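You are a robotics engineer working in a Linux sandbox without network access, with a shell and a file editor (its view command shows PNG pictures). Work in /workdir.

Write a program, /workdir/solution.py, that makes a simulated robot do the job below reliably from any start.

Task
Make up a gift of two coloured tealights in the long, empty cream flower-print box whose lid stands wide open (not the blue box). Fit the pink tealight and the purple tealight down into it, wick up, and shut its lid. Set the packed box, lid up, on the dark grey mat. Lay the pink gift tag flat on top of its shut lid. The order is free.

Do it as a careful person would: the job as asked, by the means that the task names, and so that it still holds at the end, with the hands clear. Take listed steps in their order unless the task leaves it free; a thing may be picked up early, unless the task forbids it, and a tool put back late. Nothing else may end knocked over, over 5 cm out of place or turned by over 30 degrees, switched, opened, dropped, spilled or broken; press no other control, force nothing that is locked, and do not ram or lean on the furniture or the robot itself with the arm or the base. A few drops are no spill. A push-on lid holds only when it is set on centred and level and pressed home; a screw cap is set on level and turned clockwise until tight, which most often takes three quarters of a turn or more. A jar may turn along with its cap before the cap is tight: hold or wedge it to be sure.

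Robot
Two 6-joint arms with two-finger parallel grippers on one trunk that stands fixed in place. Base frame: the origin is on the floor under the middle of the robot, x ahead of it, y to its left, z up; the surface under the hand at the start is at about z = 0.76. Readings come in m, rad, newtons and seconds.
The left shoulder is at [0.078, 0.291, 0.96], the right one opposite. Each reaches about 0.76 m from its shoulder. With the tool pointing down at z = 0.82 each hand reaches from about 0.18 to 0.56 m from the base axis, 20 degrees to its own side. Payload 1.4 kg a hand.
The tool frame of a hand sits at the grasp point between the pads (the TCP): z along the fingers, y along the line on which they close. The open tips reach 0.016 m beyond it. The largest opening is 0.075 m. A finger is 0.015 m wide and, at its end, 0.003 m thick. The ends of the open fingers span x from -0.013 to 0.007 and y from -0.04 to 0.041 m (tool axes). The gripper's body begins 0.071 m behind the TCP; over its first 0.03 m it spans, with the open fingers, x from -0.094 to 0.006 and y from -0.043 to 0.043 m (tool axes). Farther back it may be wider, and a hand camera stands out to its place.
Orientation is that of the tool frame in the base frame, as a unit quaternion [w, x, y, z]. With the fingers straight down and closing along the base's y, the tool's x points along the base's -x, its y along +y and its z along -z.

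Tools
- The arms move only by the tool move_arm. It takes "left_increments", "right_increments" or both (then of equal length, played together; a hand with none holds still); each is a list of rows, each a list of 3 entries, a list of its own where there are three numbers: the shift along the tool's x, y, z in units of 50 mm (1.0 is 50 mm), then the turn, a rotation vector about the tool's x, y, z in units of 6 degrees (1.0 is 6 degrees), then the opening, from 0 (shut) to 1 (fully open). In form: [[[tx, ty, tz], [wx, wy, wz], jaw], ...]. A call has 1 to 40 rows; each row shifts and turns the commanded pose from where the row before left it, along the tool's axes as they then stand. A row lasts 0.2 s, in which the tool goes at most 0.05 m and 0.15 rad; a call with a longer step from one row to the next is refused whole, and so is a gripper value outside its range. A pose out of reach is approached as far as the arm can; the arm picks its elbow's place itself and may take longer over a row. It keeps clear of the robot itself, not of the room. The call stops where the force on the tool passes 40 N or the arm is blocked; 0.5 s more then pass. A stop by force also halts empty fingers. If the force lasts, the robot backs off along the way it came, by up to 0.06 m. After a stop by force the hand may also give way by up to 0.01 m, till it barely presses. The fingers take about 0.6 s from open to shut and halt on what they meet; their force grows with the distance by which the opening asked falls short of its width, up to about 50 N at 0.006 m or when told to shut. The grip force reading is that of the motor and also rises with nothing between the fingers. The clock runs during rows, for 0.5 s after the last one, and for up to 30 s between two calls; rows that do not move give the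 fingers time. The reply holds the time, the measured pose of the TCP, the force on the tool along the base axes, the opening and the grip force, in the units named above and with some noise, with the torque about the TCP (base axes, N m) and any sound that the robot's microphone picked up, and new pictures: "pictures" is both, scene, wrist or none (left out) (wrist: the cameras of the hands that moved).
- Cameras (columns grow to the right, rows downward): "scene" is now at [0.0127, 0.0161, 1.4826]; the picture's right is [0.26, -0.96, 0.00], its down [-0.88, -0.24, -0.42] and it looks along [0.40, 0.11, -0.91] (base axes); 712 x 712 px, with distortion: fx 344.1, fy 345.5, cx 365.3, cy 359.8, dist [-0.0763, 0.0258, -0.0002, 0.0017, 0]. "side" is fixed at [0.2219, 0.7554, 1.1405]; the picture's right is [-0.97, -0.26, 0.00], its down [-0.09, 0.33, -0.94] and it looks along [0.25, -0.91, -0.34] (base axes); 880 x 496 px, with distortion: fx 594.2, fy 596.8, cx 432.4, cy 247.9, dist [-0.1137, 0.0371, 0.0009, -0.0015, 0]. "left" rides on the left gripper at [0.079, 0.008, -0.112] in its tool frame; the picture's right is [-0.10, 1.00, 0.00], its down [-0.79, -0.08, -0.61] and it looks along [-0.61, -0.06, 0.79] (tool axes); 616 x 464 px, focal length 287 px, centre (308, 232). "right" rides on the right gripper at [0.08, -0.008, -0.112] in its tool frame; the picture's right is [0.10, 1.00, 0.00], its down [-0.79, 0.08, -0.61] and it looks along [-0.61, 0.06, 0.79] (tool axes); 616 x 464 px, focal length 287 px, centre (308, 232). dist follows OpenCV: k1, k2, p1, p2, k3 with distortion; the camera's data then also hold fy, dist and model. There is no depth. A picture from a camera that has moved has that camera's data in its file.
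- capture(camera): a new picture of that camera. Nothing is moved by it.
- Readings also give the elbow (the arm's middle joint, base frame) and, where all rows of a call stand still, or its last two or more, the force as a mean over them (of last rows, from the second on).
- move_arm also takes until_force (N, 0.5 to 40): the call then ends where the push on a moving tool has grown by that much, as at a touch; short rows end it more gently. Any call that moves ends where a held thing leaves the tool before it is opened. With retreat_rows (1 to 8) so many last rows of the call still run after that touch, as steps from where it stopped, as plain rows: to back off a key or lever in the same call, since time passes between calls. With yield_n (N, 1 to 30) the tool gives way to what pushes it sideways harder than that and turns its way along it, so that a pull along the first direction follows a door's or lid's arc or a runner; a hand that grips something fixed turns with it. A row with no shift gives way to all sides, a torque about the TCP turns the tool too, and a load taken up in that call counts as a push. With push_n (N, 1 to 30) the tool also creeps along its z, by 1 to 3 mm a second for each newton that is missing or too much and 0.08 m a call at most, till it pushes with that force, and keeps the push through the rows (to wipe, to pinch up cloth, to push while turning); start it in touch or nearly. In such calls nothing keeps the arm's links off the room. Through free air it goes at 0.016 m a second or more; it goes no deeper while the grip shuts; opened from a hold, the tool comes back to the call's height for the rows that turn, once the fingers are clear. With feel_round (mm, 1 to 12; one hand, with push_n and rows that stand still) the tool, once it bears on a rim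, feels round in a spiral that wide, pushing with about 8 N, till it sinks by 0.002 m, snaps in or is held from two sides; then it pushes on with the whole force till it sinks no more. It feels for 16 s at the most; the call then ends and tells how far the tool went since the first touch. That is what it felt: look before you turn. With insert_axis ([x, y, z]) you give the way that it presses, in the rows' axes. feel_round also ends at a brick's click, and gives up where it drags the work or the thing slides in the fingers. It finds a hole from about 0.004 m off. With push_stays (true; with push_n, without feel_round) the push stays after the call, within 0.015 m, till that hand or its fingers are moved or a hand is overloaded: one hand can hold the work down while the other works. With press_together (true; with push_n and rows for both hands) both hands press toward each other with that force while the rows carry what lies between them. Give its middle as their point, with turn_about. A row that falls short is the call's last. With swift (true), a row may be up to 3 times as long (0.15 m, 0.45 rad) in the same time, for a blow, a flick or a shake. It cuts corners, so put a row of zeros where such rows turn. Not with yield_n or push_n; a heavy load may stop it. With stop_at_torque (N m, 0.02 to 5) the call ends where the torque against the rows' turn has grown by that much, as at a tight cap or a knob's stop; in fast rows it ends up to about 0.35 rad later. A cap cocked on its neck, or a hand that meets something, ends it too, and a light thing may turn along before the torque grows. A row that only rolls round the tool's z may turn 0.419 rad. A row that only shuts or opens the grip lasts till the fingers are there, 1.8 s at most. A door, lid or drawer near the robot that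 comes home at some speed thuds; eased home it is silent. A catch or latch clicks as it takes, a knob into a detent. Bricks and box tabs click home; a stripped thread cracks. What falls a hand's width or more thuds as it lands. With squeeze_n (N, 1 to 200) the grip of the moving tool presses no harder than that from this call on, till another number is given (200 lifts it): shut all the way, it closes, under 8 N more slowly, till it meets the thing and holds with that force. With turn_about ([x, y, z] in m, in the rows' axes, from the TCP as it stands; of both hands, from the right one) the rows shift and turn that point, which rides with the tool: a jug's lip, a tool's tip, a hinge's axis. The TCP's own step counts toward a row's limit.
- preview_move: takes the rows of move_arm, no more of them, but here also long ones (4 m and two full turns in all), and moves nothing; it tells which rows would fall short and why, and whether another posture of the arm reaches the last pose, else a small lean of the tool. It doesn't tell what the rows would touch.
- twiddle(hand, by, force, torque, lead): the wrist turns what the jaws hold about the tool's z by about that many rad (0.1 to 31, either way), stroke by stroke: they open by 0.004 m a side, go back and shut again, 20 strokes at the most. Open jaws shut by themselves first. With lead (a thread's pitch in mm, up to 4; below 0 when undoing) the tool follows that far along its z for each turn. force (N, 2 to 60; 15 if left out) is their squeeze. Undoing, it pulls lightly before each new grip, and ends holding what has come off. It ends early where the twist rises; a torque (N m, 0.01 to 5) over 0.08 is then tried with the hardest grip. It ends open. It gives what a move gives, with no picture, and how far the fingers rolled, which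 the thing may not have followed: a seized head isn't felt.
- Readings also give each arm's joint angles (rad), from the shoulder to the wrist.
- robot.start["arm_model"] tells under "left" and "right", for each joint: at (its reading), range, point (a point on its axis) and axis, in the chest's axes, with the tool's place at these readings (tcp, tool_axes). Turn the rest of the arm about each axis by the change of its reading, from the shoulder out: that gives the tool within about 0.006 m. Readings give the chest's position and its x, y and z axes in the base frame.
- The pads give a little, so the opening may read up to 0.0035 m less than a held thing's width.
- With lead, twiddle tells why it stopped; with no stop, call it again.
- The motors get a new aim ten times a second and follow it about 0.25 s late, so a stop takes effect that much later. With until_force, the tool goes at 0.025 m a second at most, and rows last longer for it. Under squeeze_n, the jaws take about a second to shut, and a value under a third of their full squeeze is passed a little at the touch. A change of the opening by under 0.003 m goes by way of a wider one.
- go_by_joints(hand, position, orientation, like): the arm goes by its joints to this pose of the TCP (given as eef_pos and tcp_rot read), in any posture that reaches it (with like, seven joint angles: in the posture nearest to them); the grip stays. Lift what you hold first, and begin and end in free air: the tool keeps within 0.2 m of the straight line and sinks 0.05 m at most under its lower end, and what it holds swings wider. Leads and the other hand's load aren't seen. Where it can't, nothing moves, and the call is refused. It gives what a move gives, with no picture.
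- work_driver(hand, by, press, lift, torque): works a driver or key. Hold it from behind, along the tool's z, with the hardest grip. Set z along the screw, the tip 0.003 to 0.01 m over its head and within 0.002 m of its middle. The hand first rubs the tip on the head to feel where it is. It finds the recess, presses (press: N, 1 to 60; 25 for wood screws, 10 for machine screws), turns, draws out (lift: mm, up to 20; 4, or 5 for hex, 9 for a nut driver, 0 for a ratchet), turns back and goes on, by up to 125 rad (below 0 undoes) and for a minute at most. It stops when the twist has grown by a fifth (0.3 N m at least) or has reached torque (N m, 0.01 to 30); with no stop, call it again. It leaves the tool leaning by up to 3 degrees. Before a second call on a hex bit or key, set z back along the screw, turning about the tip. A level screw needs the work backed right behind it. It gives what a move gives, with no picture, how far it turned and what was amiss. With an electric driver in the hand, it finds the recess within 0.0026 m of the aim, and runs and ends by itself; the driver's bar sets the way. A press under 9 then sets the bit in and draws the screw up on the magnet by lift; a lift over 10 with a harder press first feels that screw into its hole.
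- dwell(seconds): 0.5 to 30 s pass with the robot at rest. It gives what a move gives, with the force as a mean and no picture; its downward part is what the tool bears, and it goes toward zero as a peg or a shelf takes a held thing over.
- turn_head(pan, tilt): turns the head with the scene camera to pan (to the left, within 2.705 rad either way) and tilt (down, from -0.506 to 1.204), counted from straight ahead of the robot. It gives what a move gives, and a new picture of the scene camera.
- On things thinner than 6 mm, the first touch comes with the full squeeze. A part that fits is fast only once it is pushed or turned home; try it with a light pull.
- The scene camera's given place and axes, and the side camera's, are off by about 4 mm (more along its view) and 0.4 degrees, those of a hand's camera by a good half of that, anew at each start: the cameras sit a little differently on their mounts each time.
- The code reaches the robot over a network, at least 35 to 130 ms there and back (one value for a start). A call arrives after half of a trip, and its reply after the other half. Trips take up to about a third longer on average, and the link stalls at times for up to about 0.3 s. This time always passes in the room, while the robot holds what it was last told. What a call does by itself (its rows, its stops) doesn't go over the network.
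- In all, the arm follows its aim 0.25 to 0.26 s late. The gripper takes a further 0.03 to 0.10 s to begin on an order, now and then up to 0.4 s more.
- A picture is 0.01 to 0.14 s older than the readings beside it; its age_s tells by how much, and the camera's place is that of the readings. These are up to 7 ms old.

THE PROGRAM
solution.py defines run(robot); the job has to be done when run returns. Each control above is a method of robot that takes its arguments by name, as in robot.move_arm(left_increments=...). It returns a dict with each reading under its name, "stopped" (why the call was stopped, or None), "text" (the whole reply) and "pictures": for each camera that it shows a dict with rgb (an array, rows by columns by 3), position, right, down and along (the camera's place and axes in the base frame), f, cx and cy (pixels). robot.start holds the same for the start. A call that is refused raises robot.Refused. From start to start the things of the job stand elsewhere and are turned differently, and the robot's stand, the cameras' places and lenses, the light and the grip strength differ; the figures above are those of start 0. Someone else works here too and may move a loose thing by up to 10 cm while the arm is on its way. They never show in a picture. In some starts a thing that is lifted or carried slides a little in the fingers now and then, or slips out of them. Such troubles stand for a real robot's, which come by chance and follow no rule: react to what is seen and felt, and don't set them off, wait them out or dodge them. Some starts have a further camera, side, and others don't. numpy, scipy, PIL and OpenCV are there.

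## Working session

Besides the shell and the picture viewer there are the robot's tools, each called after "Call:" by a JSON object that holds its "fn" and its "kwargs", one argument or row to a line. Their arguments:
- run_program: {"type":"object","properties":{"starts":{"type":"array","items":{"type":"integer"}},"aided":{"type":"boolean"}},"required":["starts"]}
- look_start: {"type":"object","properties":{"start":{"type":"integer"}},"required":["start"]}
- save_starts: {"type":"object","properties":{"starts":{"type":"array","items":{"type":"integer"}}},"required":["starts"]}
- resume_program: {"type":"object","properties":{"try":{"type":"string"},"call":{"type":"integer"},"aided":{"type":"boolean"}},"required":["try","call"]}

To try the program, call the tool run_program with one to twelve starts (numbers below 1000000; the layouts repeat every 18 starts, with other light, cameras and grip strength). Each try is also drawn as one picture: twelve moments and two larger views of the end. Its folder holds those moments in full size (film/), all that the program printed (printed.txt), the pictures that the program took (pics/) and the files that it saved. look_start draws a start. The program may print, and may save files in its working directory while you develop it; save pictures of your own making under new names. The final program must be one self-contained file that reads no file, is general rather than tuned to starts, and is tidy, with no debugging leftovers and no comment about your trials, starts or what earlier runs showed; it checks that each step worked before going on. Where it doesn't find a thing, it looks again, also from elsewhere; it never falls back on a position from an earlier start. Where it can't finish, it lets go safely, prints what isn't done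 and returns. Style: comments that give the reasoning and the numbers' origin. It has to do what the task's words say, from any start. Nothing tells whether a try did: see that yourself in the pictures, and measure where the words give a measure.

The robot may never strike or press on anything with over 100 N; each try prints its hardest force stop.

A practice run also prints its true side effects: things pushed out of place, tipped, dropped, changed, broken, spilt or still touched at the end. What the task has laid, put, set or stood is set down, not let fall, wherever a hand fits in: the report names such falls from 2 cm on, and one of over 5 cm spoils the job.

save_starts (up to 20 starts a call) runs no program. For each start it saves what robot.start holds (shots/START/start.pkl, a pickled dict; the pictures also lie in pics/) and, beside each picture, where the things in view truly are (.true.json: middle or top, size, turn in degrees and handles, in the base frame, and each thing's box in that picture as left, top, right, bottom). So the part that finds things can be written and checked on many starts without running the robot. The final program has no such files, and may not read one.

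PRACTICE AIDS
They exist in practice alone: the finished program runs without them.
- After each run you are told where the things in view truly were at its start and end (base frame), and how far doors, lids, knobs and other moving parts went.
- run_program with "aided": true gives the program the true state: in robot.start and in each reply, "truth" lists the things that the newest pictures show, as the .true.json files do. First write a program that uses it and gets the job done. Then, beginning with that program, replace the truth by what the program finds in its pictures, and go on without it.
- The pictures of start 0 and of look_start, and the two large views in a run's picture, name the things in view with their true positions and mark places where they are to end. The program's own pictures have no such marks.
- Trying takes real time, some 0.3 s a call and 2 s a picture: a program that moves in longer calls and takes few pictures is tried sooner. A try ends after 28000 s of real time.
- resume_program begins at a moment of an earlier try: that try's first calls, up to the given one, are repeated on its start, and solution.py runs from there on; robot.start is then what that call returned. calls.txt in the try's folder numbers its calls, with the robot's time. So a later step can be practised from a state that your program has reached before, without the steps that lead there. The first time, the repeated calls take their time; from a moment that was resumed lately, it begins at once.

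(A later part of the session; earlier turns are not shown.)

Call:
{"fn": "run_program", "kwargs": {
  "starts": [0,1,8,3],
  "aided": true
}}

```text
start 0: the program ran to its end; ended at 337 s after 117 calls; force stops 0; side effects: none; picture: runs/025_start0/film.png
truly, at the start (base frame, m): tealight middle [0.5, -0.063, 0.772], turned -110.0 degrees; flowered gift box top [0.485, 0.055, 0.766], turned 99.0 degrees; tealight middle [0.516, 0.274, 0.767], turned -159.0 degrees; flowered gift box lid middle [0.455, 0.05, 0.805], turned to 120.2 degrees (shut 0.0, open 135.0); flowered gift box middle [0.485, 0.055, 0.774], turned 99.0 degrees; piercing mat top [0.312, 0.18, 0.769], turned 148.0 degrees; chipboard tag middle [0.333, -0.18, 0.761], turned 6.0 degrees; piercing mat middle [0.312, 0.18, 0.764], turned 152.0 degrees; peach paper sheet middle [0.495, -0.4, 0.76], its own corners [[0.417, -0.298, 0.761], [0.425, -0.508, 0.76], [0.573, -0.502, 0.76], [0.565, -0.293, 0.76]], 100% lying open; powdered tag middle [0.455, -0.625, 0.761], turned -85.0 degrees; ribbon middle [0.55, 0.137, 0.771], its own corners [[0.52, 0.152, 0.776], [0.52, 0.152, 0.767], [0.531, 0.107, 0.767], [0.53, 0.107, 0.776]], 13% lying open; peach ribbon spool middle [0.552, 0.137, 0.771], turned -90.0 degrees; chipboard tag middle [0.465, 0.4, 0.761], turned -82.0 degrees; grid pad middle [0.57, 0.002, 0.762], turned -90.0 degrees; paper piercer middle [0.582, 0.034, 0.77], turned -64.0 degrees; rubber stamp middle [0.63, -0.44, 0.773], turned -80.0 degrees
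truly, at the end (base frame, m): tealight middle [0.344, 0.181, 0.777], turned -50.0 degrees; flowered gift box top [0.314, 0.181, 0.77], turned 1.0 degrees; tealight middle [0.278, 0.18, 0.777], turned 125.0 degrees; flowered gift box lid middle [0.314, 0.178, 0.788], turned to -0.0 degrees (shut 0.0, open 135.0); flowered gift box middle [0.314, 0.181, 0.778], turned 1.0 degrees; piercing mat top [0.312, 0.18, 0.769], turned 148.0 degrees; chipboard tag middle [0.297, 0.18, 0.79], turned -179.0 degrees; powdered tag middle [0.455, -0.625, 0.761], turned -85.0 degrees; score board middle [0.5, 0.604, 0.767], turned -90.0 degrees; chipboard tag middle [0.465, 0.4, 0.761], turned -82.0 degrees; peach paper sheet middle [0.495, -0.4, 0.76], its own corners [[0.417, -0.298, 0.761], [0.425, -0.508, 0.76], [0.573, -0.502, 0.76], [0.565, -0.293, 0.76]], 100% lying open
truly, parts that move: flowered gift box lid turns from 0 (shut) to 135 (open) degrees: 120.2 at the start, -0 to 121.6 on the way, -0 at the end; green gift box lid turns from 0 (shut) to 135 (open) degrees: -0 at the start, -0 to -0 on the way, -0 at the end
The gift is made up.

start 1: the program ran to its end; ended at 397 s after 163 calls; force stops 0; side effects: none; picture: runs/025_start1/film.png
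truly, at the start (base frame, m): tealight middle [0.505, -0.08, 0.772], turned -81.0 degrees; flowered gift box top [0.508, 0.047, 0.766], turned 79.0 degrees; tealight middle [0.565, 0.287, 0.767], turned 112.0 degrees; flowered gift box lid middle [0.478, 0.053, 0.805], turned to 120.9 degrees (shut 0.0, open 135.0); flowered gift box middle [0.508, 0.047, 0.774], turned 79.0 degrees; piercing mat top [0.303, 0.227, 0.769], turned 165.0 degrees; chipboard tag middle [0.313, -0.185, 0.761], turned -28.0 degrees; piercing mat middle [0.303, 0.227, 0.764], turned 169.0 degrees; chipboard tag middle [0.515, 0.4, 0.761], turned -82.0 degrees; ribbon middle [0.6, 0.137, 0.771], its own corners [[0.57, 0.152, 0.776], [0.57, 0.152, 0.767], [0.581, 0.107, 0.767], [0.58, 0.107, 0.776]], 13% lying open; peach ribbon spool middle [0.602, 0.137, 0.771], turned -90.0 degrees; peach paper sheet middle [0.545, -0.4, 0.76], its own corners [[0.467, -0.298, 0.761], [0.475, -0.508, 0.76], [0.623, -0.502, 0.76], [0.615, -0.293, 0.76]], 100% lying open; powdered tag middle [0.505, -0.625, 0.761], turned -85.0 degrees; chipboard tag middle [0.59, 0.41, 0.761], turned -96.0 degrees; paper piercer middle [0.632, 0.034, 0.77], turned -64.0 degrees; grid pad middle [0.62, 0.002, 0.762], turned -90.0 degrees
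truly, at the end (base frame, m): tealight middle [0.314, 0.252, 0.777], turned 46.0 degrees; flowered gift box top [0.299, 0.225, 0.77], turned 60.0 degrees; tealight middle [0.28, 0.192, 0.777], turned 80.0 degrees; flowered gift box lid middle [0.301, 0.224, 0.788], turned to -0.0 degrees (shut 0.0, open 135.0); flowered gift box middle [0.299, 0.225, 0.778], turned 60.0 degrees; piercing mat top [0.303, 0.227, 0.769], turned 165.0 degrees; chipboard tag middle [0.299, 0.229, 0.79], turned 60.0 degrees; powdered tag middle [0.505, -0.625, 0.761], turned -85.0 degrees; piercing mat middle [0.303, 0.227, 0.764], turned 169.0 degrees; chipboard tag middle [0.515, 0.4, 0.761], turned -82.0 degrees
truly, parts that move: flowered gift box lid turns from 0 (shut) to 135 (open) degrees: 120.9 at the start, -0 to 124.1 on the way, -0 at the end
Looking afresh: the mat is not where it was
Looking afresh: the right arm stopped: stopped in row 1 (right hand): the held thing left the tool; the commanded pose is now the measured one
The gift is made up.

start 8: the program ran to its end; ended at 421 s after 151 calls; force stops 0; side effects: none; picture: runs/025_start8/film.png
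truly, at the start (base frame, m): tealight middle [0.449, 0.194, 0.772], turned -36.0 degrees; flowered gift box top [0.375, 0.311, 0.766], turned 144.0 degrees; tealight middle [0.249, 0.53, 0.767], turned 150.0 degrees; flowered gift box lid middle [0.357, 0.287, 0.805], turned to 120.2 degrees (shut 0.0, open 135.0); flowered gift box middle [0.375, 0.311, 0.774], turned 144.0 degrees; piercing mat top [0.201, 0.124, 0.769], turned 57.0 degrees; chipboard tag middle [0.302, -0.046, 0.761], turned -17.0 degrees; piercing mat middle [0.201, 0.124, 0.764], turned 61.0 degrees; ribbon middle [0.363, 0.415, 0.771], its own corners [[0.331, 0.404, 0.776], [0.331, 0.404, 0.767], [0.37, 0.38, 0.767], [0.37, 0.38, 0.776]], 13% lying open; peach ribbon spool middle [0.364, 0.417, 0.771], turned -45.0 degrees; bead pot lid middle [0.355, 0.578, 0.784], turned -45.0 degrees; bead pot middle [0.357, 0.58, 0.773], turned -45.0 degrees; chipboard tag middle [0.117, 0.541, 0.761], turned -37.0 degrees; paper piercer middle [0.458, 0.365, 0.77], turned -19.0 degrees; chipboard tag middle [0.163, 0.601, 0.761], turned -51.0 degrees; grid pad middle [0.472, 0.334, 0.762], turned -45.0 degrees
truly, at the end (base frame, m): tealight middle [0.226, 0.099, 0.777], turned -19.0 degrees; flowered gift box top [0.219, 0.127, 0.77], turned 106.0 degrees; tealight middle [0.209, 0.163, 0.777], turned 89.0 degrees; flowered gift box lid middle [0.221, 0.128, 0.788], turned to -0.0 degrees (shut 0.0, open 135.0); flowered gift box middle [0.219, 0.127, 0.778], turned 106.0 degrees; piercing mat top [0.201, 0.124, 0.769], turned 57.0 degrees; chipboard tag middle [0.219, 0.126, 0.79], turned -74.0 degrees; chipboard tag middle [0.117, 0.541, 0.761], turned -37.0 degrees; chipboard tag middle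 [0.163, 0.601, 0.761], turned -51.0 degrees; bead pot lid middle [0.355, 0.578, 0.784], turned -45.0 degrees; bead pot middle [0.357, 0.58, 0.773], turned -45.0 degrees; chipboard tag middle [0.148, 0.757, 0.761], turned -49.0 degrees; score board middle [-0.003, 0.71, 0.767], turned -45.0 degrees; peach ribbon spool middle [0.364, 0.417, 0.771], turned -45.0 degrees; ribbon middle [0.363, 0.415, 0.771], its own corners [[0.331, 0.404, 0.776], [0.331, 0.404, 0.767], [0.37, 0.38, 0.767], [0.37, 0.38, 0.776]], 13% lying open; punch lever middle [0.388, 0.791, 0.834], turned to -0.0 degrees (shut 0.0, open 20.0)
truly, parts that move: flowered gift box lid turns from 0 (shut) to 135 (open) degrees: 120.2 at the start, -0 to 129.7 on the way, -0 at the end; punch lever turns from 0 (shut) to 20 (open) degrees: -0 at the start, -0 to -0 on the way, -0 at the end
Looking afresh: it found no way there; nothing moved
The gift is made up.

start 3: the program ran to its end; ended at 625 s after 208 calls; force stops 0; side effects: none; picture: runs/025_start3/film.png
truly, at the start (base frame, m): tealight middle [0.491, -0.064, 0.772], turned -26.0 degrees; flowered gift box top [0.485, 0.055, 0.766], turned 99.0 degrees; tealight middle [0.519, 0.277, 0.767], turned -45.0 degrees; flowered gift box lid middle [0.455, 0.05, 0.805], turned to 120.2 degrees (shut 0.0, open 135.0); flowered gift box middle [0.485, 0.055, 0.774], turned 99.0 degrees; piercing mat top [0.235, 0.105, 0.769], turned 104.0 degrees; chipboard tag middle [0.298, -0.228, 0.761], turned 66.0 degrees; piercing mat middle [0.235, 0.105, 0.764], turned 108.0 degrees; bone folder middle [0.529, -0.107, 0.768], turned -148.0 degrees; ball stylus middle [0.559, -0.132, 0.77], turned -164.0 degrees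; ribbon middle [0.55, 0.137, 0.771], its own corners [[0.52, 0.152, 0.776], [0.52, 0.152, 0.767], [0.531, 0.107, 0.767], [0.53, 0.107, 0.776]], 13% lying open; peach ribbon spool middle [0.552, 0.137, 0.771], turned -90.0 degrees; grid pad middle [0.57, 0.002, 0.762], turned -90.0 degrees; paper piercer middle [0.582, 0.034, 0.77], turned -64.0 degrees; tape runner middle [0.635, -0.178, 0.773], turned 6.0 degrees; chipboard tag middle [0.465, 0.4, 0.761], turned -82.0 degrees
truly, at the end (base frame, m): tealight middle [0.283, 0.087, 0.777], turned -13.0 degrees; flowered gift box top [0.256, 0.102, 0.77], turned -31.0 degrees; tealight middle [0.225, 0.122, 0.777], turned -174.0 degrees; flowered gift box lid middle [0.255, 0.1, 0.788], turned to -0.0 degrees (shut 0.0, open 135.0); flowered gift box middle [0.256, 0.102, 0.778], turned -31.0 degrees; piercing mat top [0.235, 0.105, 0.769], turned 104.0 degrees; chipboard tag middle [0.246, 0.109, 0.79], turned -30.0 degrees; powdered tag middle [0.455, -0.625, 0.761], turned -85.0 degrees; chipboard tag middle [0.465, 0.4, 0.761], turned -82.0 degrees; score board middle [0.5, 0.604, 0.767], turned -90.0 degrees; peach paper sheet middle [0.495, -0.4, 0.76], its own corners [[0.417, -0.298, 0.761], [0.425, -0.508, 0.76], [0.573, -0.502, 0.76], [0.565, -0.293, 0.76]], 100% lying open
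truly, parts that move: flowered gift box lid turns from 0 (shut) to 135 (open) degrees: 120.2 at the start, -0 to 126.8 on the way, -0 at the end; green gift box lid turns from 0 (shut) to 135 (open) degrees: -0 at the start, -0 to -0 on the way, -0 at the end
Looking afresh: the pink is not where it was
Looking afresh: the pink is not where it was
Looking afresh: the pink is not where it was
Looking afresh: the right arm stopped: it fell short
Looking afresh: the box is not where it was
Looking afresh: the right arm stopped: stopped in row 8 (right hand): the held thing left the tool; the commanded pose is now the measured one
Looking afresh: no hand can bring the tag to its place
The gift is made up.
```

```bash
cd /workdir; for s in 1 8; do echo "#### $s"; grep -n "TEXT\|!!" runs/025_start$s/out.txt | cut -c1-260; grep -B9 -A7 "PRINT Look" runs/025_start$s/out.txt | cut -c1-185; done
```

```text
#### 1
219:   !! 107 click None
220:   TEXT 107 heard: click
241:   !! 121 None stopped in row 1 (right hand): the held thing left the tool; the commanded pose is now the measured one
242:   TEXT 121 stopped in row 1 (right hand): the held thing left the tool; the commanded pose is now the measured one
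      fit 31 left tag 1.00/20 s1 d [ 0.5 -0.4 -1.3] at [ 312.  -187.2  761.2] tilt 0.8 yaw 151.7 truth-est [ 1.   2.2 -1.2] tilt 0
      fit 31 left purple 1.00/32 s1 d [-0.4 -0.5  0.2] at [569.1 285.4 759.7] tilt 0.8 truth-est [-4.1  1.6  0.3] tilt 0
      fit 31 left mat 0.82/60 s0 d [ 0.1 -0.  -0. ] at [305.  226.9 760.1] tilt 0.0 yaw 169.1 truth-est [-2.   0.1 -0.1] tilt 0
   32 line l to [363.  283.  802.7] err [-0.4 -0.8  0.2] rot [ 0.   0.1 -0.2] f [-0.2, 1.1, 2.0] w 0.0002
      fit 33 left box 0.99/75 s0 d [-0.2  0.2  0.3] at [304.  226.5 779.7] tilt 0.4 yaw -135.4 lid 123 truth-est [-3.   2.5  0.3] tilt 1
      fit 33 left tag 1.00/16 s1 d [-0.1  0.2  0.2] at [ 312.1 -187.2  760.9] tilt 1.0 yaw 151.7 truth-est [ 0.9  2.2 -0.9] tilt 0
      fit 33 left purple 1.00/32 s3 d [-0.3 -0.3  0.1] at [569.1 285.3 759.6] tilt 0.8 truth-est [-4.1  1.7  0.4] tilt 0
      fit 33 left mat 0.63/43 s0 d [ 0.1 -0.  -0. ] at [305.1 226.7 760.1] tilt 0.0 yaw 169.1 truth-est [-2.1  0.3 -0.1] tilt 0 BAD
      fit 33 left mat 0.63/43 s0 d [ 0.3 -0.2  0. ] at [305.3 226.6 760.2] tilt 0.0 yaw 169.1 truth-est [-2.3  0.4 -0.2] tilt 0 BAD
PRINT Looking afresh: the mat is not where it was
   34 grip (0,) -> 0.0002 moved [-0.1 -0.1 -0.1] f [-0.3, 0.3, 1.6]
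   35 line l to [528.7 123.6 816.9] err [ 1.2 -0.5  2.8] rot [-0.  -0.2 -0.1] f [-5.8, 2.1, 0.7] w 0.0002
   36 line l to [528.7 123.6 785.9] err [-1.  -0.   1.5] rot [ 0.1 -0.1 -0.2] f [-9.4, 3.4, 2.4] w 0.0002
== release ['left'] call 36 t=113
   37 grip (0.018,) -> 0.0185 moved [-0.6 -0.1 -3.2] f [-3.0, 1.7, 1.0]
   38 line l to [527.2 123.4 834.1] err [-0.4  0.4 -5.3] rot [0.3 0.6 0.1] f [0.0, -0.1, -3.2] w 0.0185
== survey [] call 38 t=117
--
   114 line r to [ 312.  -186.3  799.5] err [-1.2  0.7  0.5] rot [-0.3  0.4 -0.3] f [0.9, 1.1, 2.5] w 0.066
      fit 115 right tag 1.00/35 s0 d [ 0. -0. -0.] at [ 311.9 -186.6  761.4] tilt 1.0 yaw 151.6 truth-est [ 1.1  1.6 -1.4] tilt 0
   116 line r to [ 312.  -186.3  799.4] err [-1.2  0.8 -1.4] rot [-0.   0.5  0.3] f [-1.3, 0.1, 1.2] w 0.066
   117 line r to [ 312.  -186.3  799.4] err [0.9 0.1 0.3] rot [ 0.1 -0.3 -0. ] f [2.5, 1.1, -1.0] w 0.066
   118 line r to [ 312.  -186.3  773.4] err [0.7 0.  5.1] rot [ 0.2 -0.5 -0.3] f [-3.1, -1.6, 6.8] w 0.0661
   119 grip (0,) -> 0.0493 moved [ 2.   2.6 -0.3] f [-2.5, -0.2, 4.6]
   120 line r to [ 312.  -186.3  811.4] err [1.6 0.5 0.7] rot [ 0.2 -0.4 -0.1] f [-0.1, 0.3, -1.5] w 0.0482
   !! 121 None stopped in row 1 (right hand): the held thing left the tool; the commanded pose is now the measured one
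   TEXT 121 stopped in row 1 (right hand): the held thing left the tool; the commanded pose is now the measured one
PRINT Looking afresh: the right arm stopped: stopped in row 1 (right hand): the held thing left the tool; the commanded pose is now the measured one
   122 grip (0,) -> 0.0084 moved [ 0.1 -0.3  0.1] f [2.1, 1.9, -0.4]
   123 grip (0.0204,) -> 0.0202 moved [-0.1  0.3 -0.1] f [-0.1, 0.8, -0.2]
== survey [] call 123 t=312
   124 line r to [ 152.3 -553.7  976. ] err [-1.2  0.9 -1.6] rot [ 0.1  0.5 -0.2] f [0.6, -0.6, -0.8] w 0.0202
      fit 125 scene mat 1.00/87 s0 d [-0.  0.  0.] at [305.  226.9 760.2] tilt 0.2 yaw 169.2 truth-est [-2.   0.1 -0.2] tilt 0
      fit 125 scene box 0.92/100 s0 d [-0.  -0.1  0.1] at [300.1 224.8 769. ] tilt 0.0 yaw -120.7 lid 0 truth-est [-1.1  0.2  0. ] tilt 0
      fit 125 scene tag 1.00/44 s0 d [1.7 1.1 0. ] at [ 314.2 -184.3  762.5] tilt 0.0 yaw -28.6 truth-est [ 1.8  1.3 -2.5] tilt 0
#### 8
33:   TEXT 14 right hand out of reach, approached as far as the arm can: row 10 (row 10: the arm would meet the robot's body; short by 0.003 m and 0.07 rad)
202:   !! 104 click None
203:   TEXT 104 heard: click
      fit 10 left fingers 0.14/72 s7 BAD
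      fit 10 left fingers 1.00/72 s4
      fit 10 left fingers 1.00/72 s4
== calibrate ['right'] call 10 t=42
   11 line l to [152.3 553.7 976. ] err [-2.4  1.   2.9] rot [-0.   0.1  0.3] f [-0.2, 0.0, -1.7] w 0.0751
   12 line r to [ 96.3 121.6 928.5] err [-6.1 -1.5  2.6] rot [-0.1  0.1  0.2] f [1.4, -5.8, -1.9] w 0.075
      fit 13 right box 0.76/29 s1 d [-0.7  0.  -0.1] at [378.7 308.4 762.5] tilt 1.1 yaw -35.4 lid 120 truth-est [-3.7  2.6  2.5] tilt 0
      fit 13 right pink 1.00/32 s38 d [ 3.6 -1.4 -2.1] at [457.5 192.6 757.7] tilt 2.2 truth-est [-8.5  1.4  7.3] tilt 0 BAD
   TEXT 14 right hand out of reach, approached as far as the arm can: row 10 (row 10: the arm would meet the robot's body; short by 0.003 m and 0.07 rad)
PRINT Looking afresh: it found no way there; nothing moved
== survey [] call 14 t=61
   15 line r to [ 152.3 -553.7  976. ] err [0.8 1.3 2.9] rot [-0.2  0.8 -0.2] f [3.4, -4.5, 1.3] w 0.075
      fit 16 scene mat 0.97/67 s0 d [ 0.   0.1 -0. ] at [203.4 122.1 760.1] tilt 0.1 yaw 61.0 
      fit 16 scene box 0.92/193 s0 d [ 0.1  0.2 -0.2] at [378.7 308.8 762.3] tilt 1.1 yaw -35.3 lid 120 truth-est [-3.7  2.2  2.7] tilt 0
      fit 16 scene tag 0.98/44 s0 d [-0.  0.  0.] at [303.8 -47.8 762.6] tilt 0.6 yaw 162.4 truth-est [-1.8  1.8 -2.6] tilt 0
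      fit 16 scene pink 1.00/32 s0 d [-0.  -0.1  0. ] at [454.1 194.1 759.6] tilt 1.6 truth-est [-5.1 -0.1  5.4] tilt 0
      fit 16 scene purple 1.00/32 s0 d [-0. -0. -0.] at [249.4 524.3 762.5] tilt 1.1 truth-est [-0.4  5.7 -2.5] tilt 0
```

```bash
cd /workdir && s=3; grep -n "TEXT\|!!" runs/025_start$s/out.txt | cut -c1-260;  grep -v "scene \(mat\|purple\|tag\|box\)" runs/025_start$s/out.txt | sed -n '1,/== pack..purple/p' | grep -v "fingers" | cut -c1-175 | head -130
```

```text
157:   TEXT 65 right hand out of reach, approached as far as the arm can: row 39 (row 39: the arm would meet the robot's body; short by 0.019 m and 0.035 rad)
329:   !! 148 click None
330:   TEXT 148 heard: click
361:   !! 166 None stopped in row 8 (right hand): the held thing left the tool; the commanded pose is now the measured one
362:   TEXT 166 stopped in row 8 (right hand): the held thing left the tool; the commanded pose is now the measured one
== survey [] call 0 t=0
   1 line l to [152.3 553.7 976. ] err [ 0.1  0.6 -0. ] rot [ 0.2  0.3 -0.4] f [1.1, 0.8, 0.9] w 0.075
   2 line r to [ 152.3 -553.7  976. ] err [-1.4  0.6 -1.7] rot [0.4 0.3 0.2] f [2.2, -1.8, -0.1] w 0.0748
      search mat 0.83@0.235,0.100 0.60@-0.128,-0.003 0.58@-0.102,-0.005
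      search box 0.84@0.485,0.052 0.63@0.485,0.062 0.61@0.410,0.040
      search tag 1.00@0.295,-0.233 0.74@0.667,-0.035 0.74@0.645,-0.058
      search pink 0.99@0.490,-0.068 0.56@0.575,-0.613 0.54@0.792,-0.450
      fit 3 scene pink 1.00/32 s0 d [-0.3  0.2  0. ] at [489.7 -67.3 762.5] tilt 0.8 truth-est [1.3 3.3 2.5] tilt 0
      search purple 1.00@0.515,0.273 0.62@0.820,-0.448 0.59@0.815,-0.400
== calibrate ['left'] call 3 t=12
   4 line l to [124.9 102.  928.4] err [ 0.7 -0.6  0.4] rot [-0.2  0.3  0.4] f [1.2, 0.1, 0.7] w 0.075
      fit 5 left box 0.96/122 s1 d [-0.2  0.1 -0.3] at [482.9  52.1 762.2] tilt 0.6 yaw -81.1 lid 120 truth-est [2.1 2.9 2.8] tilt 0
      fit 5 left tag 1.00/11 s1 d [-0.6  0.4 -0.1] at [ 294.1 -230.   762.3] tilt 0.9 yaw 65.5 truth-est [ 3.9  2.  -2.3] tilt 0
   7 line l to [187.5 102.  884. ] err [1.3 1.4 0.7] rot [ 0.2 -0.4 -0.1] f [-2.1, -3.0, -1.2] w 0.075
      fit 8 left mat 0.71/106 s1 d [ 0.3 -0.8  0. ] at [232.2 102.1 760. ] tilt 0.0 yaw 107.8 truth-est [ 2.8  2.9 -0. ] tilt 0
   9 line l to [254.4  65.1 955.6] err [ 1.1 -1.2  0.7] rot [-0.3 -0.1 -0. ] f [-2.2, 1.5, -1.2] w 0.075
      fit 10 left mat 0.90/112 s3 d [-1.   0.3  0. ] at [231.2 102.3 760. ] tilt 0.0 yaw 108.0 truth-est [ 3.8  2.7 -0. ] tilt 0
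      fit 10 left box 0.80/90 s2 d [-0.3  0.1  0.1] at [482.7  52.6 761.3] tilt 1.2 yaw -81.6 lid 121 truth-est [2.3 2.4 3.7] tilt 0
== calibrate ['right'] call 10 t=41
   11 line l to [152.3 553.7 976. ] err [-1.5  0.6  0.7] rot [-0.1  0.6  0.1] f [0.8, 1.9, -0.1] w 0.075
   12 line r to [121.4 101.7 928.4] err [ 1.4  1.3 -1.2] rot [ 0.3 -0.  -0. ] f [-0.1, 0.5, 0.9] w 0.0748
      fit 13 right box 0.85/93 s2 d [0.7 0.7 0.2] at [481.6  52.8 761.5] tilt 1.5 yaw -81.6 lid 121 truth-est [3.4 2.2 3.5] tilt 0
      fit 13 right tag 1.00/12 s18 d [ 3.4  2.  -0.4] at [ 296.7 -227.8  762.4] tilt 1.7 yaw 65.5 truth-est [ 1.3 -0.2 -2.4] tilt 0
   15 line r to [183.9 101.7 884. ] err [ 0.3 -1.3 -1.7] rot [-0.5 -0.4  0. ] f [0.3, 4.1, 0.5] w 0.0748
      fit 16 right mat 0.38/105 s43 d [ 1.3 -4.   0.2] at [234.4  98.9 760.2] tilt 0.0 yaw 108.5 truth-est [ 0.6  6.1 -0.2] tilt 0 BAD
   17 line r to [201.8  53.8 879.9] err [ 1.6 -0.8 -0.3] rot [-0.3  0.  -0.1] f [1.8, 1.7, -0.1] w 0.0748
      fit 18 right mat 0.98/82 s54 d [-0.6  0.8  0.1] at [232.5 103.7 760.1] tilt 0.2 yaw 108.2 truth-est [ 2.5  1.3 -0.1] tilt 0 BAD
      fit 18 right box 0.83/103 s8 d [-2.3 -2.8  0.4] at [480.9  50.7 762.2] tilt 1.7 yaw -81.6 lid 120 truth-est [4.1 4.3 2.8] tilt 0
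== survey [] call 18 t=75
   19 line r to [ 152.3 -553.7  976. ] err [-0.1  0.7 -2.4] rot [ 0.4  0.4 -0. ] f [-1.4, 3.7, -1.2] w 0.0748
      fit 20 scene pink 1.00/32 s0 d [-0.1 -0.1  0. ] at [487.7 -66.6 762.5] tilt 1.2 truth-est [3.3 2.6 2.5] tilt 0
== set_box [] call 20 t=84
== take left box lean 15 at [-80.5  -1.7  22.5] call 20
   21 line l to [467.3 130.8 843.5] err [ 0.4 -1.7  2.9] rot [ 0.  -0.3 -0.2] f [-2.4, 1.2, 1.4] w 0.021
      fit 22 left purple 1.00/32 s9 d [ 4.1  1.8 -1. ] at [514.6 272.4 761.4] tilt 0.8 truth-est [ 4.4  4.6 -1.4] tilt 0
      fit 22 left box 0.92/170 s7 d [ 1.3  0.4 -0.5] at [484.4  52.8 762.5] tilt 1.3 yaw -81.6 lid 121 truth-est [0.6 2.2 2.5] tilt 0
   23 line l to [471.2 132.5 805.8] err [-0.   0.2 -1. ] rot [-0.  -0.3  0.4] f [-1.5, 0.8, 2.0] w 0.021
      fit 24 left purple 1.00/32 s1 d [0.  0.1 0. ] at [515.8 273.7 760.4] tilt 1.7 truth-est [ 3.2  3.3 -0.4] tilt 0
      fit 24 left box 0.95/138 s5 d [0.1 0.2 0.8] at [484.5  53.  763.3] tilt 1.1 yaw -81.5 lid 121 truth-est [0.5 2.  1.7] tilt 0
   25 line l to [471.2 132.6 806.9] err [ 0.6 -0.9 -0.9] rot [ 0.1  0.3 -0.3] f [-8.1, 4.4, 0.8] w 0.021
   26 line l to [471.2 132.6 784.9] err [ 0.7 -0.8  1.3] rot [-0.3 -0.4 -0.1] f [-0.3, -0.5, 1.0] w 0.021
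   27 grip (0,) -> 0.0005 moved [-0.2  0.7 -1.8] f [-0.6, 0.6, 1.1]
   28 line l to [471.2 132.6 818.9] err [-0.7  1.1 -3.8] rot [0.1 0.4 0.2] f [-1.9, 0.0, -2.4] w 0.0005
      fit 29 left box 0.96/74 s1 d [0.7 0.1 1.6] at [483.7  53.9 794.9] tilt 1.8 yaw -81.2 lid 122 truth-est [-0.7  1.1  0.1] tilt 1
      fit 29 left purple 1.00/32 s1 d [0.  0.1 0. ] at [517.5 275.  759. ] tilt 1.7 truth-est [1.5 2.  1. ] tilt 0
== put left box call 29
   31 line l to [341.   64.2 819.9] err [-0.4  2.   0.4] rot [0.7 0.1 0.1] f [1.2, -0.7, -1.0] w 0.0005
      fit 32 left box 0.93/71 s0 d [0.2 0.4 0.9] at [270.4 105.8 800.9] tilt 1.0 yaw 149.7 lid 123 truth-est [ 3.6  3.2 -0.9] tilt 1
      fit 32 left pink 1.00/11 s4 d [-3.5  0.6  3.7] at [488.  -64.2 766.3] tilt 1.4 truth-est [ 3.   0.2 -1.3] tilt 0
      fit 32 left mat 0.98/46 s4 d [ 0.6 -0.4  0.1] at [234.9 103.  760.1] tilt 0.0 yaw 107.8 truth-est [ 0.1  2.  -0.1] tilt 0
   33 line l to [323.1  63.6 799.3] err [ 1.3 -1.7  1.5] rot [-0.3 -0.3  0.3] f [-0.2, 0.3, 2.0] w 0.0005
      fit 34 left box 0.97/71 s0 d [0.1 0.2 0.5] at [254.1 101.  780.5] tilt 0.3 yaw 149.6 lid 123 truth-est [ 2.9  2.  -0.5] tilt 1
      fit 34 left mat 1.00/31 s1 d [ 0. -0.  0.] at [234.9 103.  760.1] tilt 0.0 yaw 107.8 truth-est [ 0.1  2.  -0.1] tilt 0
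   35 line l to [323.2  63.9 799. ] err [ 0.1 -0.6 -0.9] rot [-0.2 -0.  -0.1] f [1.9, -0.1, 1.4] w 0.0005
   36 line l to [323.2  63.9 788. ] err [ 0.3 -0.8  1. ] rot [-0.2 -0.  -0.1] f [1.2, -0.8, 2.0] w 0.0005
== release ['left'] call 36 t=121
   37 grip (0.018,) -> 0.0182 moved [-0.3 -0.1 -0. ] f [-0.3, 0.7, 1.5]
   38 line l to [323.2  63.  839. ] err [ 0.1 -0.6 -0.5] rot [ 0.1  0.1 -0.1] f [0.5, 0.2, -1.9] w 0.0182
== survey [] call 38 t=124
   40 line l to [152.3 553.7 976. ] err [ 1.7 -0.5  1.5] rot [-0.1 -0.2 -0.3] f [-1.5, -4.1, -4.1] w 0.0182
      search mat 0.39@0.205,0.049 0.36@0.232,0.104 0.36@0.133,0.227
      fit 41 scene pink 1.00/32 s0 d [-0. -0.  0.] at [490.2 -64.8 764.6] tilt 1.5 truth-est [0.8 0.8 0.4] tilt 0
== pack ['pink'] call 41 t=137
== take right pink lean 15 at [-3.1  0.  22.5] call 41
   42 line r to [487.2 -66.8 847. ] err [0.1 0.2 0.3] rot [ 0.1 -0.2  0. ] f [-8.4, -3.9, 0.5] w 0.0538
      fit 43 right purple 0.27/15 s4 d [-0.1 -0.5 -0.1] at [517.5 274.3 758.6] tilt 1.6 truth-est [1.5 2.7 1.4] tilt 0 BAD
      fit 43 right pink 0.00/32 s0 d [0. 0. 0.] at [490.2 -64.8 764.6] tilt 1.5 truth-est [0.8 0.8 0.4] tilt 0 BAD
      fit 43 right pink 0.12/32 s3 d [-4.1  5.5 -0. ] at [486.1 -59.3 764.6] tilt 0.0 truth-est [ 4.9 -4.7  0.4] tilt 0 BAD
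PRINT Looking afresh: the pink is not where it was
== survey [] call 43 t=144
   44 line r to [ 152.3 -553.7  976. ] err [ 1.5  1.4 -0.4] rot [0.1 0.2 0.2] f [1.0, -2.6, -0.6] w 0.0538
      search mat 0.37@0.199,0.054 0.36@0.220,0.040 0.35@0.185,0.085
      fit 45 scene pink 1.00/32 s0 d [ 0.  -0.3  0. ] at [490.2 -65.1 764.6] tilt 0.0 truth-est [0.8 1.1 0.4] tilt 0
== pack ['pink'] call 45 t=151
== take right pink lean 20 at [-4.  0. 22.] call 45
   46 line r to [486.7 -67.1 846.7] err [-0.5 -2.5  2.8] rot [ 0.   0.1 -0.2] f [-9.0, -3.6, -0.3] w 0.0538
      fit 47 right purple 0.29/21 s3 d [ 0.2 -0.2 -0.4] at [517.7 274.6 758.4] tilt 1.5 truth-est [1.3 2.4 1.6] tilt 0 BAD
      fit 47 right pink 0.00/32 s0 d [0. 0. 0.] at [490.2 -65.1 764.6] tilt 0.0 truth-est [0.8 1.1 0.4] tilt 0 BAD
      fit 47 right pink 0.00/32 s0 d [0. 0. 0.] at [490.2 -65.1 764.6] tilt 0.0 truth-est [0.8 1.1 0.4] tilt 0 BAD
PRINT Looking afresh: the pink is not where it was
== survey [] call 47 t=158
   48 line r to [ 152.3 -553.7  976. ] err [-1.2  2.  -1. ] rot [ 0.1  0.1 -0.1] f [3.0, -5.9, 2.0] w 0.0538
      search mat 0.38@0.211,0.042 0.37@0.194,0.052 0.37@0.134,0.232
      fit 49 scene pink 1.00/32 s0 d [-0.1 -0.1  0. ] at [490.1 -65.2 764.6] tilt 0.0 truth-est [0.9 1.2 0.4] tilt 0
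== pack ['pink'] call 49 t=164
== take right pink lean 20 at [-4.  0. 22.] call 49
   50 line r to [486.6 -67.2 846.7] err [1.5 0.5 2.1] rot [ 0.  -0.4  0. ] f [2.5, 1.2, 1.7] w 0.0538
      fit 51 right purple 0.33/21 s4 d [ 0.4 -0.  -0.7] at [517.9 274.8 758.2] tilt 1.5 truth-est [1.1 2.2 1.8] tilt 0 BAD
      fit 51 right pink 0.00/32 s0 d [0. 0. 0.] at [490.  -65.2 764.6] tilt 0.0 truth-est [1.  1.2 0.4] tilt 0 BAD
      fit 51 right pink 0.00/32 s0 d [0. 0. 0.] at [490.  -65.2 764.6] tilt 0.0 truth-est [1.  1.2 0.4] tilt 0 BAD
PRINT Looking afresh: the pink is not where it was
== survey [] call 51 t=171
   52 line r to [ 152.3 -553.7  976. ] err [-0.1 -3.   1.1] rot [-0.1  0.1 -0. ] f [0.9, -3.8, 2.0] w 0.0538
      search mat 0.44@0.130,0.265 0.39@0.128,0.246 0.37@0.131,0.310
      fit 53 scene pink 1.00/32 s0 d [-1.7 -2.   0. ] at [488.4 -67.2 762.5] tilt 0.5 truth-est [2.6 3.2 2.5] tilt 0
      search mat 0.44@0.130,0.265 0.39@0.128,0.244 0.37@0.128,0.285
      search mat 0.45@0.133,0.258 0.43@0.134,0.238 0.41@0.131,0.277
      search mat 0.45@0.133,0.258 0.43@0.134,0.238 0.41@0.131,0.277
      search mat 0.43@0.127,0.268 0.40@0.127,0.247 0.40@0.131,0.184
      search mat 0.43@0.127,0.268 0.40@0.127,0.247 0.40@0.131,0.184
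      search mat 0.43@0.133,0.262 0.41@0.133,0.294 0.41@0.134,0.243
      search mat 0.43@0.133,0.262 0.41@0.133,0.294 0.41@0.134,0.243
== calibrate ['left'] call 57 t=184
   58 line l to [109.4 195.3 955.6] err [ 1.8  0.6 -1.2] rot [-0.1 -0.2  0.2] f [0.6, -1.3, 0.9] w 0.0751
      fit 59 left mat 0.86/35 s2 d [-2.9 -0.1  0. ] at [127.8 232.1 760. ] tilt 0.0 yaw 90.0 truth-est [ 107.2 -127.1   -0. ] tilt 0
      fit 59 left box 0.80/122 s7 d [ 1.3  1.6 -0.4] at [253.2 103.2 762.6] tilt 0.5 yaw 149.5 lid 114 truth-est [1.8 0.8 6.4] tilt 0
      fit 59 left tag 0.92/25 s12 d [ 0.4 -1.1 -0.7] at [ 294.1 -231.4  761.8] tilt 1.4 yaw 66.2 truth-est [ 3.9  3.4 -1.8] tilt 0
   60 line l to [167.6 253.5 955.6] err [1.1 0.4 0.3] rot [ 0.2 -0.3 -0.5] f [2.4, -1.1, 1.5] w 0.0751
      fit 61 left box 0.65/110 s19 d [-1.2  1.7 -1.3] at [251.1 103.9 761.4] tilt 1.0 yaw 148.9 lid 116 truth-est [3.9 0.1 7.6] tilt 0
   62 line l to [176.3 232.2 884. ] err [-0.9  1.9  0.1] rot [0.1 0.8 0.3] f [3.8, 0.7, -0.2] w 0.0751
== calibrate ['right'] call 63 t=207
   64 line l to [152.3 553.7 976. ] err [ 2.1 -2.2 -0.7] rot [-0.3  0.1 -0.3] f [-1.0, -3.3, -1.8] w 0.0751
   TEXT 65 right hand out of reach, approached as far as the arm can: row 39 (row 39: the arm would meet the robot's body; short by 0.019 m and 0.035 rad)
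PRINT Looking afresh: the right arm stopped: it fell short
== survey [] call 66 t=222
   67 line r to [ 152.3 -553.7  976. ] err [-0.6 -0.8 -1. ] rot [0.1 0.2 0. ] f [1.7, -3.2, 1.5] w 0.075
      search mat 0.41@0.124,0.290 0.39@0.124,0.267 0.38@0.125,0.236
      fit 68 scene pink 1.00/32 s0 d [-0.2 -0.   0.1] at [484.5 -64.3 762.5] tilt 0.8 truth-est [6.5 0.3 2.5] tilt 0
      search mat 0.41@0.124,0.290 0.40@0.124,0.267 0.38@0.125,0.236
      search mat 0.44@0.127,0.260 0.39@0.125,0.240 0.39@0.125,0.279
      search mat 0.44@0.127,0.260 0.39@0.125,0.240 0.39@0.125,0.279
      search mat 0.45@0.127,0.266 0.42@0.127,0.204 0.41@0.128,0.245
      search mat 0.45@0.127,0.266 0.42@0.127,0.204 0.41@0.128,0.245
      search mat 0.44@0.125,0.272 0.43@0.128,0.249 0.41@0.125,0.297
      search mat 0.44@0.125,0.272 0.43@0.128,0.249 0.41@0.125,0.297
      search mat 0.41@0.122,0.270 0.39@0.121,0.294 0.39@0.122,0.249
      search mat 0.41@0.122,0.270 0.39@0.121,0.294 0.39@0.122,0.249
   73 line l to [331.9 426.8 946. ] err [0.7 1.4 1.1] rot [-0.  -0.4 -0.3] f [-2.9, -0.8, 0.9] w 0.0751
      search mat 0.00@-0.008,0.101 0.00@-0.008,0.122 0.00@-0.008,0.143
      search mat 0.00@-0.008,0.101 0.00@-0.008,0.122 0.00@-0.008,0.143
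```

```bash
cd /workdir && wc -l src/*.py && cat src/a_geometry.py
```

```text
  190 src/a_geometry.py
  557 src/b_vision.py
  265 src/c_motion.py
  527 src/d_job.py
 1539 total
"""Make up the gift: box on the mat, two tealights in it, lid shut, tag on top.

The order is free, so the open box goes to the mat first. There the hands can stand nearly
upright for the fine work, and the packed box need not be carried.

The arms' readings are some degrees off. One Kalman filter therefore estimates the arms' errors
together with the places of the things, from the things' edges in every picture. Each step looks
first, acts, and is judged by a new picture; what has slipped or was moved is sought again.

Lengths are in metres and angles in radians. A pose is a 4 x 4 matrix.
"""
import copy
import itertools
import math
from collections import namedtuple

import cv2
import numpy as np

DEG = math.pi / 180
X, Y, Z = np.eye(3)

# Heights and sizes of the things, measured on the desk.
TABLE = 0.760
PAD = 0.005                         # the grid pad's thickness
MAT = (0.125, 0.100, 0.009)
TAG = (0.090, 0.050, 0.001)
BOX = (0.162, 0.040, 0.019)
WALL = 0.001
LID_WIDTH, FLAP = 0.0395, 0.0085    # the tuck flap hangs square from the lid's free edge
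HINGE = np.array([0, -0.0195, 0.020])   # box axes: x along it, y to its front, z up from its foot
LID_OPEN, LID_STOP = 122 * DEG, 135 * DEG
SHUT_BOX = (0.162, 0.040, 0.0205)
LIGHT_RADIUS, LIGHT_HEIGHT = 0.018, 0.015
WAX_RADIUS = 0.0175
LIGHTS = ("pink", "purple")
THINGS = ("mat", "box", "tag") + LIGHTS

# The arms, from robot.start["arm_model"], in the form that has a closed inverse.
SIDES = {"left": 1, "right": -1}
SHOULDER_OUT, UPPER_ARM, WRIST_LINK = 0.020, 0.264, 0.074
FOREARM, FOREARM_BEND = math.hypot(0.060, 0.245), math.atan2(0.060, 0.245)
WRIST_TO_TCP = np.array([0.044, 0, 0.1663])
JOINT_LOW = np.array([-2.5, -1.536, 0.035, -1.536, -1.535, -2.059])
JOINT_HIGH = np.array([2.5, 2.059, 3.054, 1.536, 1.535, 2.059])
TIP = 0.016                         # the fingertips reach this far beyond the TCP
FULL_OPENING = 0.075
# Round one fingertip, in the tool's axes with y counted from the finger's inner face.
FINGER_CORNERS = ((0.0034, 0.0069, 0.002), (0.0054, 0.0027, TIP), (0.0054, 0, TIP), (-0.0054, 0, TIP),
                  (-0.0107, 0, 0.0105), (-0.0225, 0, -0.004))
CHEST_PLATE = (0.163, 0.42, 0.86)   # its front, half width and top, from the pictures; it hangs low over the desk
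# The robot keeps its hand off a chest plate and off the shoulders' posts. These balls (x, y, z in
# the tool's frame, radius) for camera, body and fingers match preview_move to within 0.017 m.
CHEST_FRONT, CHEST_HEIGHT, CHEST_HALF_THICKNESS, POST_RADIUS = 0.138, 0.832, 0.011, 0.031
HAND_BALLS = np.array([(0.09, 0, -0.12, 0.036), (-0.046, 0.017, -0.078, 0.083), (-0.046, -0.017, -0.078, 0.083),
                       (-0.007, 0.033, -0.012, 0.046), (-0.007, -0.033, -0.012, 0.046)])


# ---------------------------------------------------------------------------------------------
# Geometry and kinematics
# ---------------------------------------------------------------------------------------------

def pose(shift=(0, 0, 0), turn=(0, 0, 0)):
    """The pose with this position and this rotation vector."""
    result = np.eye(4)
    result[:3, :3] = cv2.Rodrigues(np.array(turn, float))[0]
    result[:3, 3] = shift
    return result


def inverse(frame):
    result = np.eye(4)
    result[:3, :3] = frame[:3, :3].T
    result[:3, 3] = -frame[:3, 3] @ frame[:3, :3]
    return result


def apply(frame, points):
    return np.asarray(points, float) @ frame[:3, :3].T + frame[:3, 3]


def shifted(frame, shift):
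    """The same axes, moved by a shift in the base frame."""
    result = frame.copy()
    result[:3, 3] += shift
    return result


def turn_of(frame):
    return cv2.Rodrigues(np.ascontiguousarray(frame[:3, :3]))[0].ravel()


def yaw_of(frame):
    return math.atan2(frame[1, 0], frame[0, 0])


def tilt_of(frame):
    return math.acos(min(1.0, max(-1.0, frame[2, 2])))


def wrap(angle, period=2 * math.pi):
    return (angle + period / 2) % period - period / 2


def distance(a, b):
    """Between two poses, seen from above."""
    return math.hypot(*(a[:2, 3] - b[:2, 3]))


def between(start, end, step):
    """Poses on the straight way to end, at most step apart and turning by at most 3 steps each."""
    shift, turn = end[:3, 3] - start[:3, 3], turn_of(inverse(start) @ end)
    count = math.ceil(max(np.linalg.norm(shift) / step, np.linalg.norm(turn) / (3 * step), 1))
    return [shifted(start @ pose(turn=turn * t), shift * t) for t in np.arange(1, count + 1) / count]


def hand_pose(tip, yaw, lean):
    """The tool with its fingertips' middle at tip.

    At yaw 0 the jaws close along y and the camera is on the side of -x. With a positive lean
    the fingers point away from the camera's side.
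    """
    return pose(tip, Z * yaw) @ pose(turn=Y * (math.pi - lean)) @ pose(-Z * TIP)


def shoulder(side):
    return np.array([0.06, 0.3 * SIDES[side], 0.96])


def forward(side, q):
    """The tool's pose at the joint angles swing, shoulder, elbow, pitch, side tilt and roll."""
    slopes = np.array([q[1], q[1] + q[2] - FOREARM_BEND, q[1] + q[2] + q[3]])
    links = np.array([UPPER_ARM, FOREARM, WRIST_LINK])
    wrist = pose((SHOULDER_OUT + links @ np.sin(slopes), 0, links @ np.cos(slopes)), Y * slopes[2])
    hand = pose(turn=X * q[4]) @ pose(turn=Z * q[5]) @ pose(WRIST_TO_TCP)
    return pose(shoulder(side), Z * q[0]) @ wrist @ hand


def backward(side, tool):
    """The joint angles for a tool pose, and how much farther the arm could stretch."""
    wrist = apply(tool, -WRIST_TO_TCP) - shoulder(side)
    swing = math.atan2(wrist[1], wrist[0])
    axes = pose(turn=-Z * swing) @ tool
    slope = math.atan2(axes[0, 2], axes[2, 2]) % (2 * math.pi)
    out = math.hypot(wrist[0], wrist[1]) - SHOULDER_OUT - WRIST_LINK * math.sin(slope)
    up = wrist[2] - WRIST_LINK * math.cos(slope)
    span = math.hypot(out, up)
    cosine = (span ** 2 - UPPER_ARM ** 2 - FOREARM ** 2) / (2 * UPPER_ARM * FOREARM)
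    bend = math.acos(min(1.0, max(-1.0, cosine)))
    lift = math.atan2(out, up) - math.atan2(FOREARM * math.sin(bend),
                                            UPPER_ARM + FOREARM * math.cos(bend))
    elbow = bend + FOREARM_BEND
    q = np.array([swing, lift, elbow, slope - lift - elbow,
                  math.asin(min(1.0, max(-1.0, -axes[1, 2]))), math.atan2(axes[1, 0], axes[1, 1])])
    return q, UPPER_ARM + FOREARM - span


def body_gap(side, q):
    """How far the hand keeps from the robot's own chest and shoulder."""
    centres = apply(forward(side, q), HAND_BALLS[:, :3])
    plate = np.hypot(np.maximum(centres[:, 0] - CHEST_FRONT, 0),
                     np.maximum(np.abs(centres[:, 2] - CHEST_HEIGHT) - CHEST_HALF_THICKNESS, 0))
    post = np.hypot(*(centres - shoulder(side))[:, :2].T) - POST_RADIUS
    return (np.minimum(plate, post) - HAND_BALLS[:, 3]).min()


def plate_gap(points):
    """How far these points keep from the chest plate, which the robot minds only for its own parts."""
    x, y, z = np.transpose(points)
    return np.linalg.norm(np.maximum(np.column_stack([x, np.abs(y), z]) - CHEST_PLATE, 0), axis=1).min()


def hand_points(opening):
    """Points on the fingers' edges and under the camera, in the tool's frame.

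    A finger is a wedge: its back flares by 0.85 and its thickness by 0.3 of the depth from its tip.
    """
    fingers = [(x, sign * (opening / 2 + y), TIP - depth)
               for depth in np.arange(0, 0.07, 0.004) for sign in (1, -1)
               for x in (0.0054, -0.0054 - 0.85 * depth) for y in (0, 0.0027 + 0.3 * depth)]
    camera = [(x, y, z) for x, z in ((0.06, -0.095), (0.08, -0.11), (0.105, -0.13)) for y in (-0.03, 0, 0.03)]
    return np.array(fingers + camera)


def read_pose(reply, side):
    w, *axis = reply[side + "_tcp_rot"]
    size = np.linalg.norm(axis)
    return pose(reply[side + "_eef_pos"], np.array(axis) * 2 * math.atan2(size, w) / max(size, 1e-9))
```

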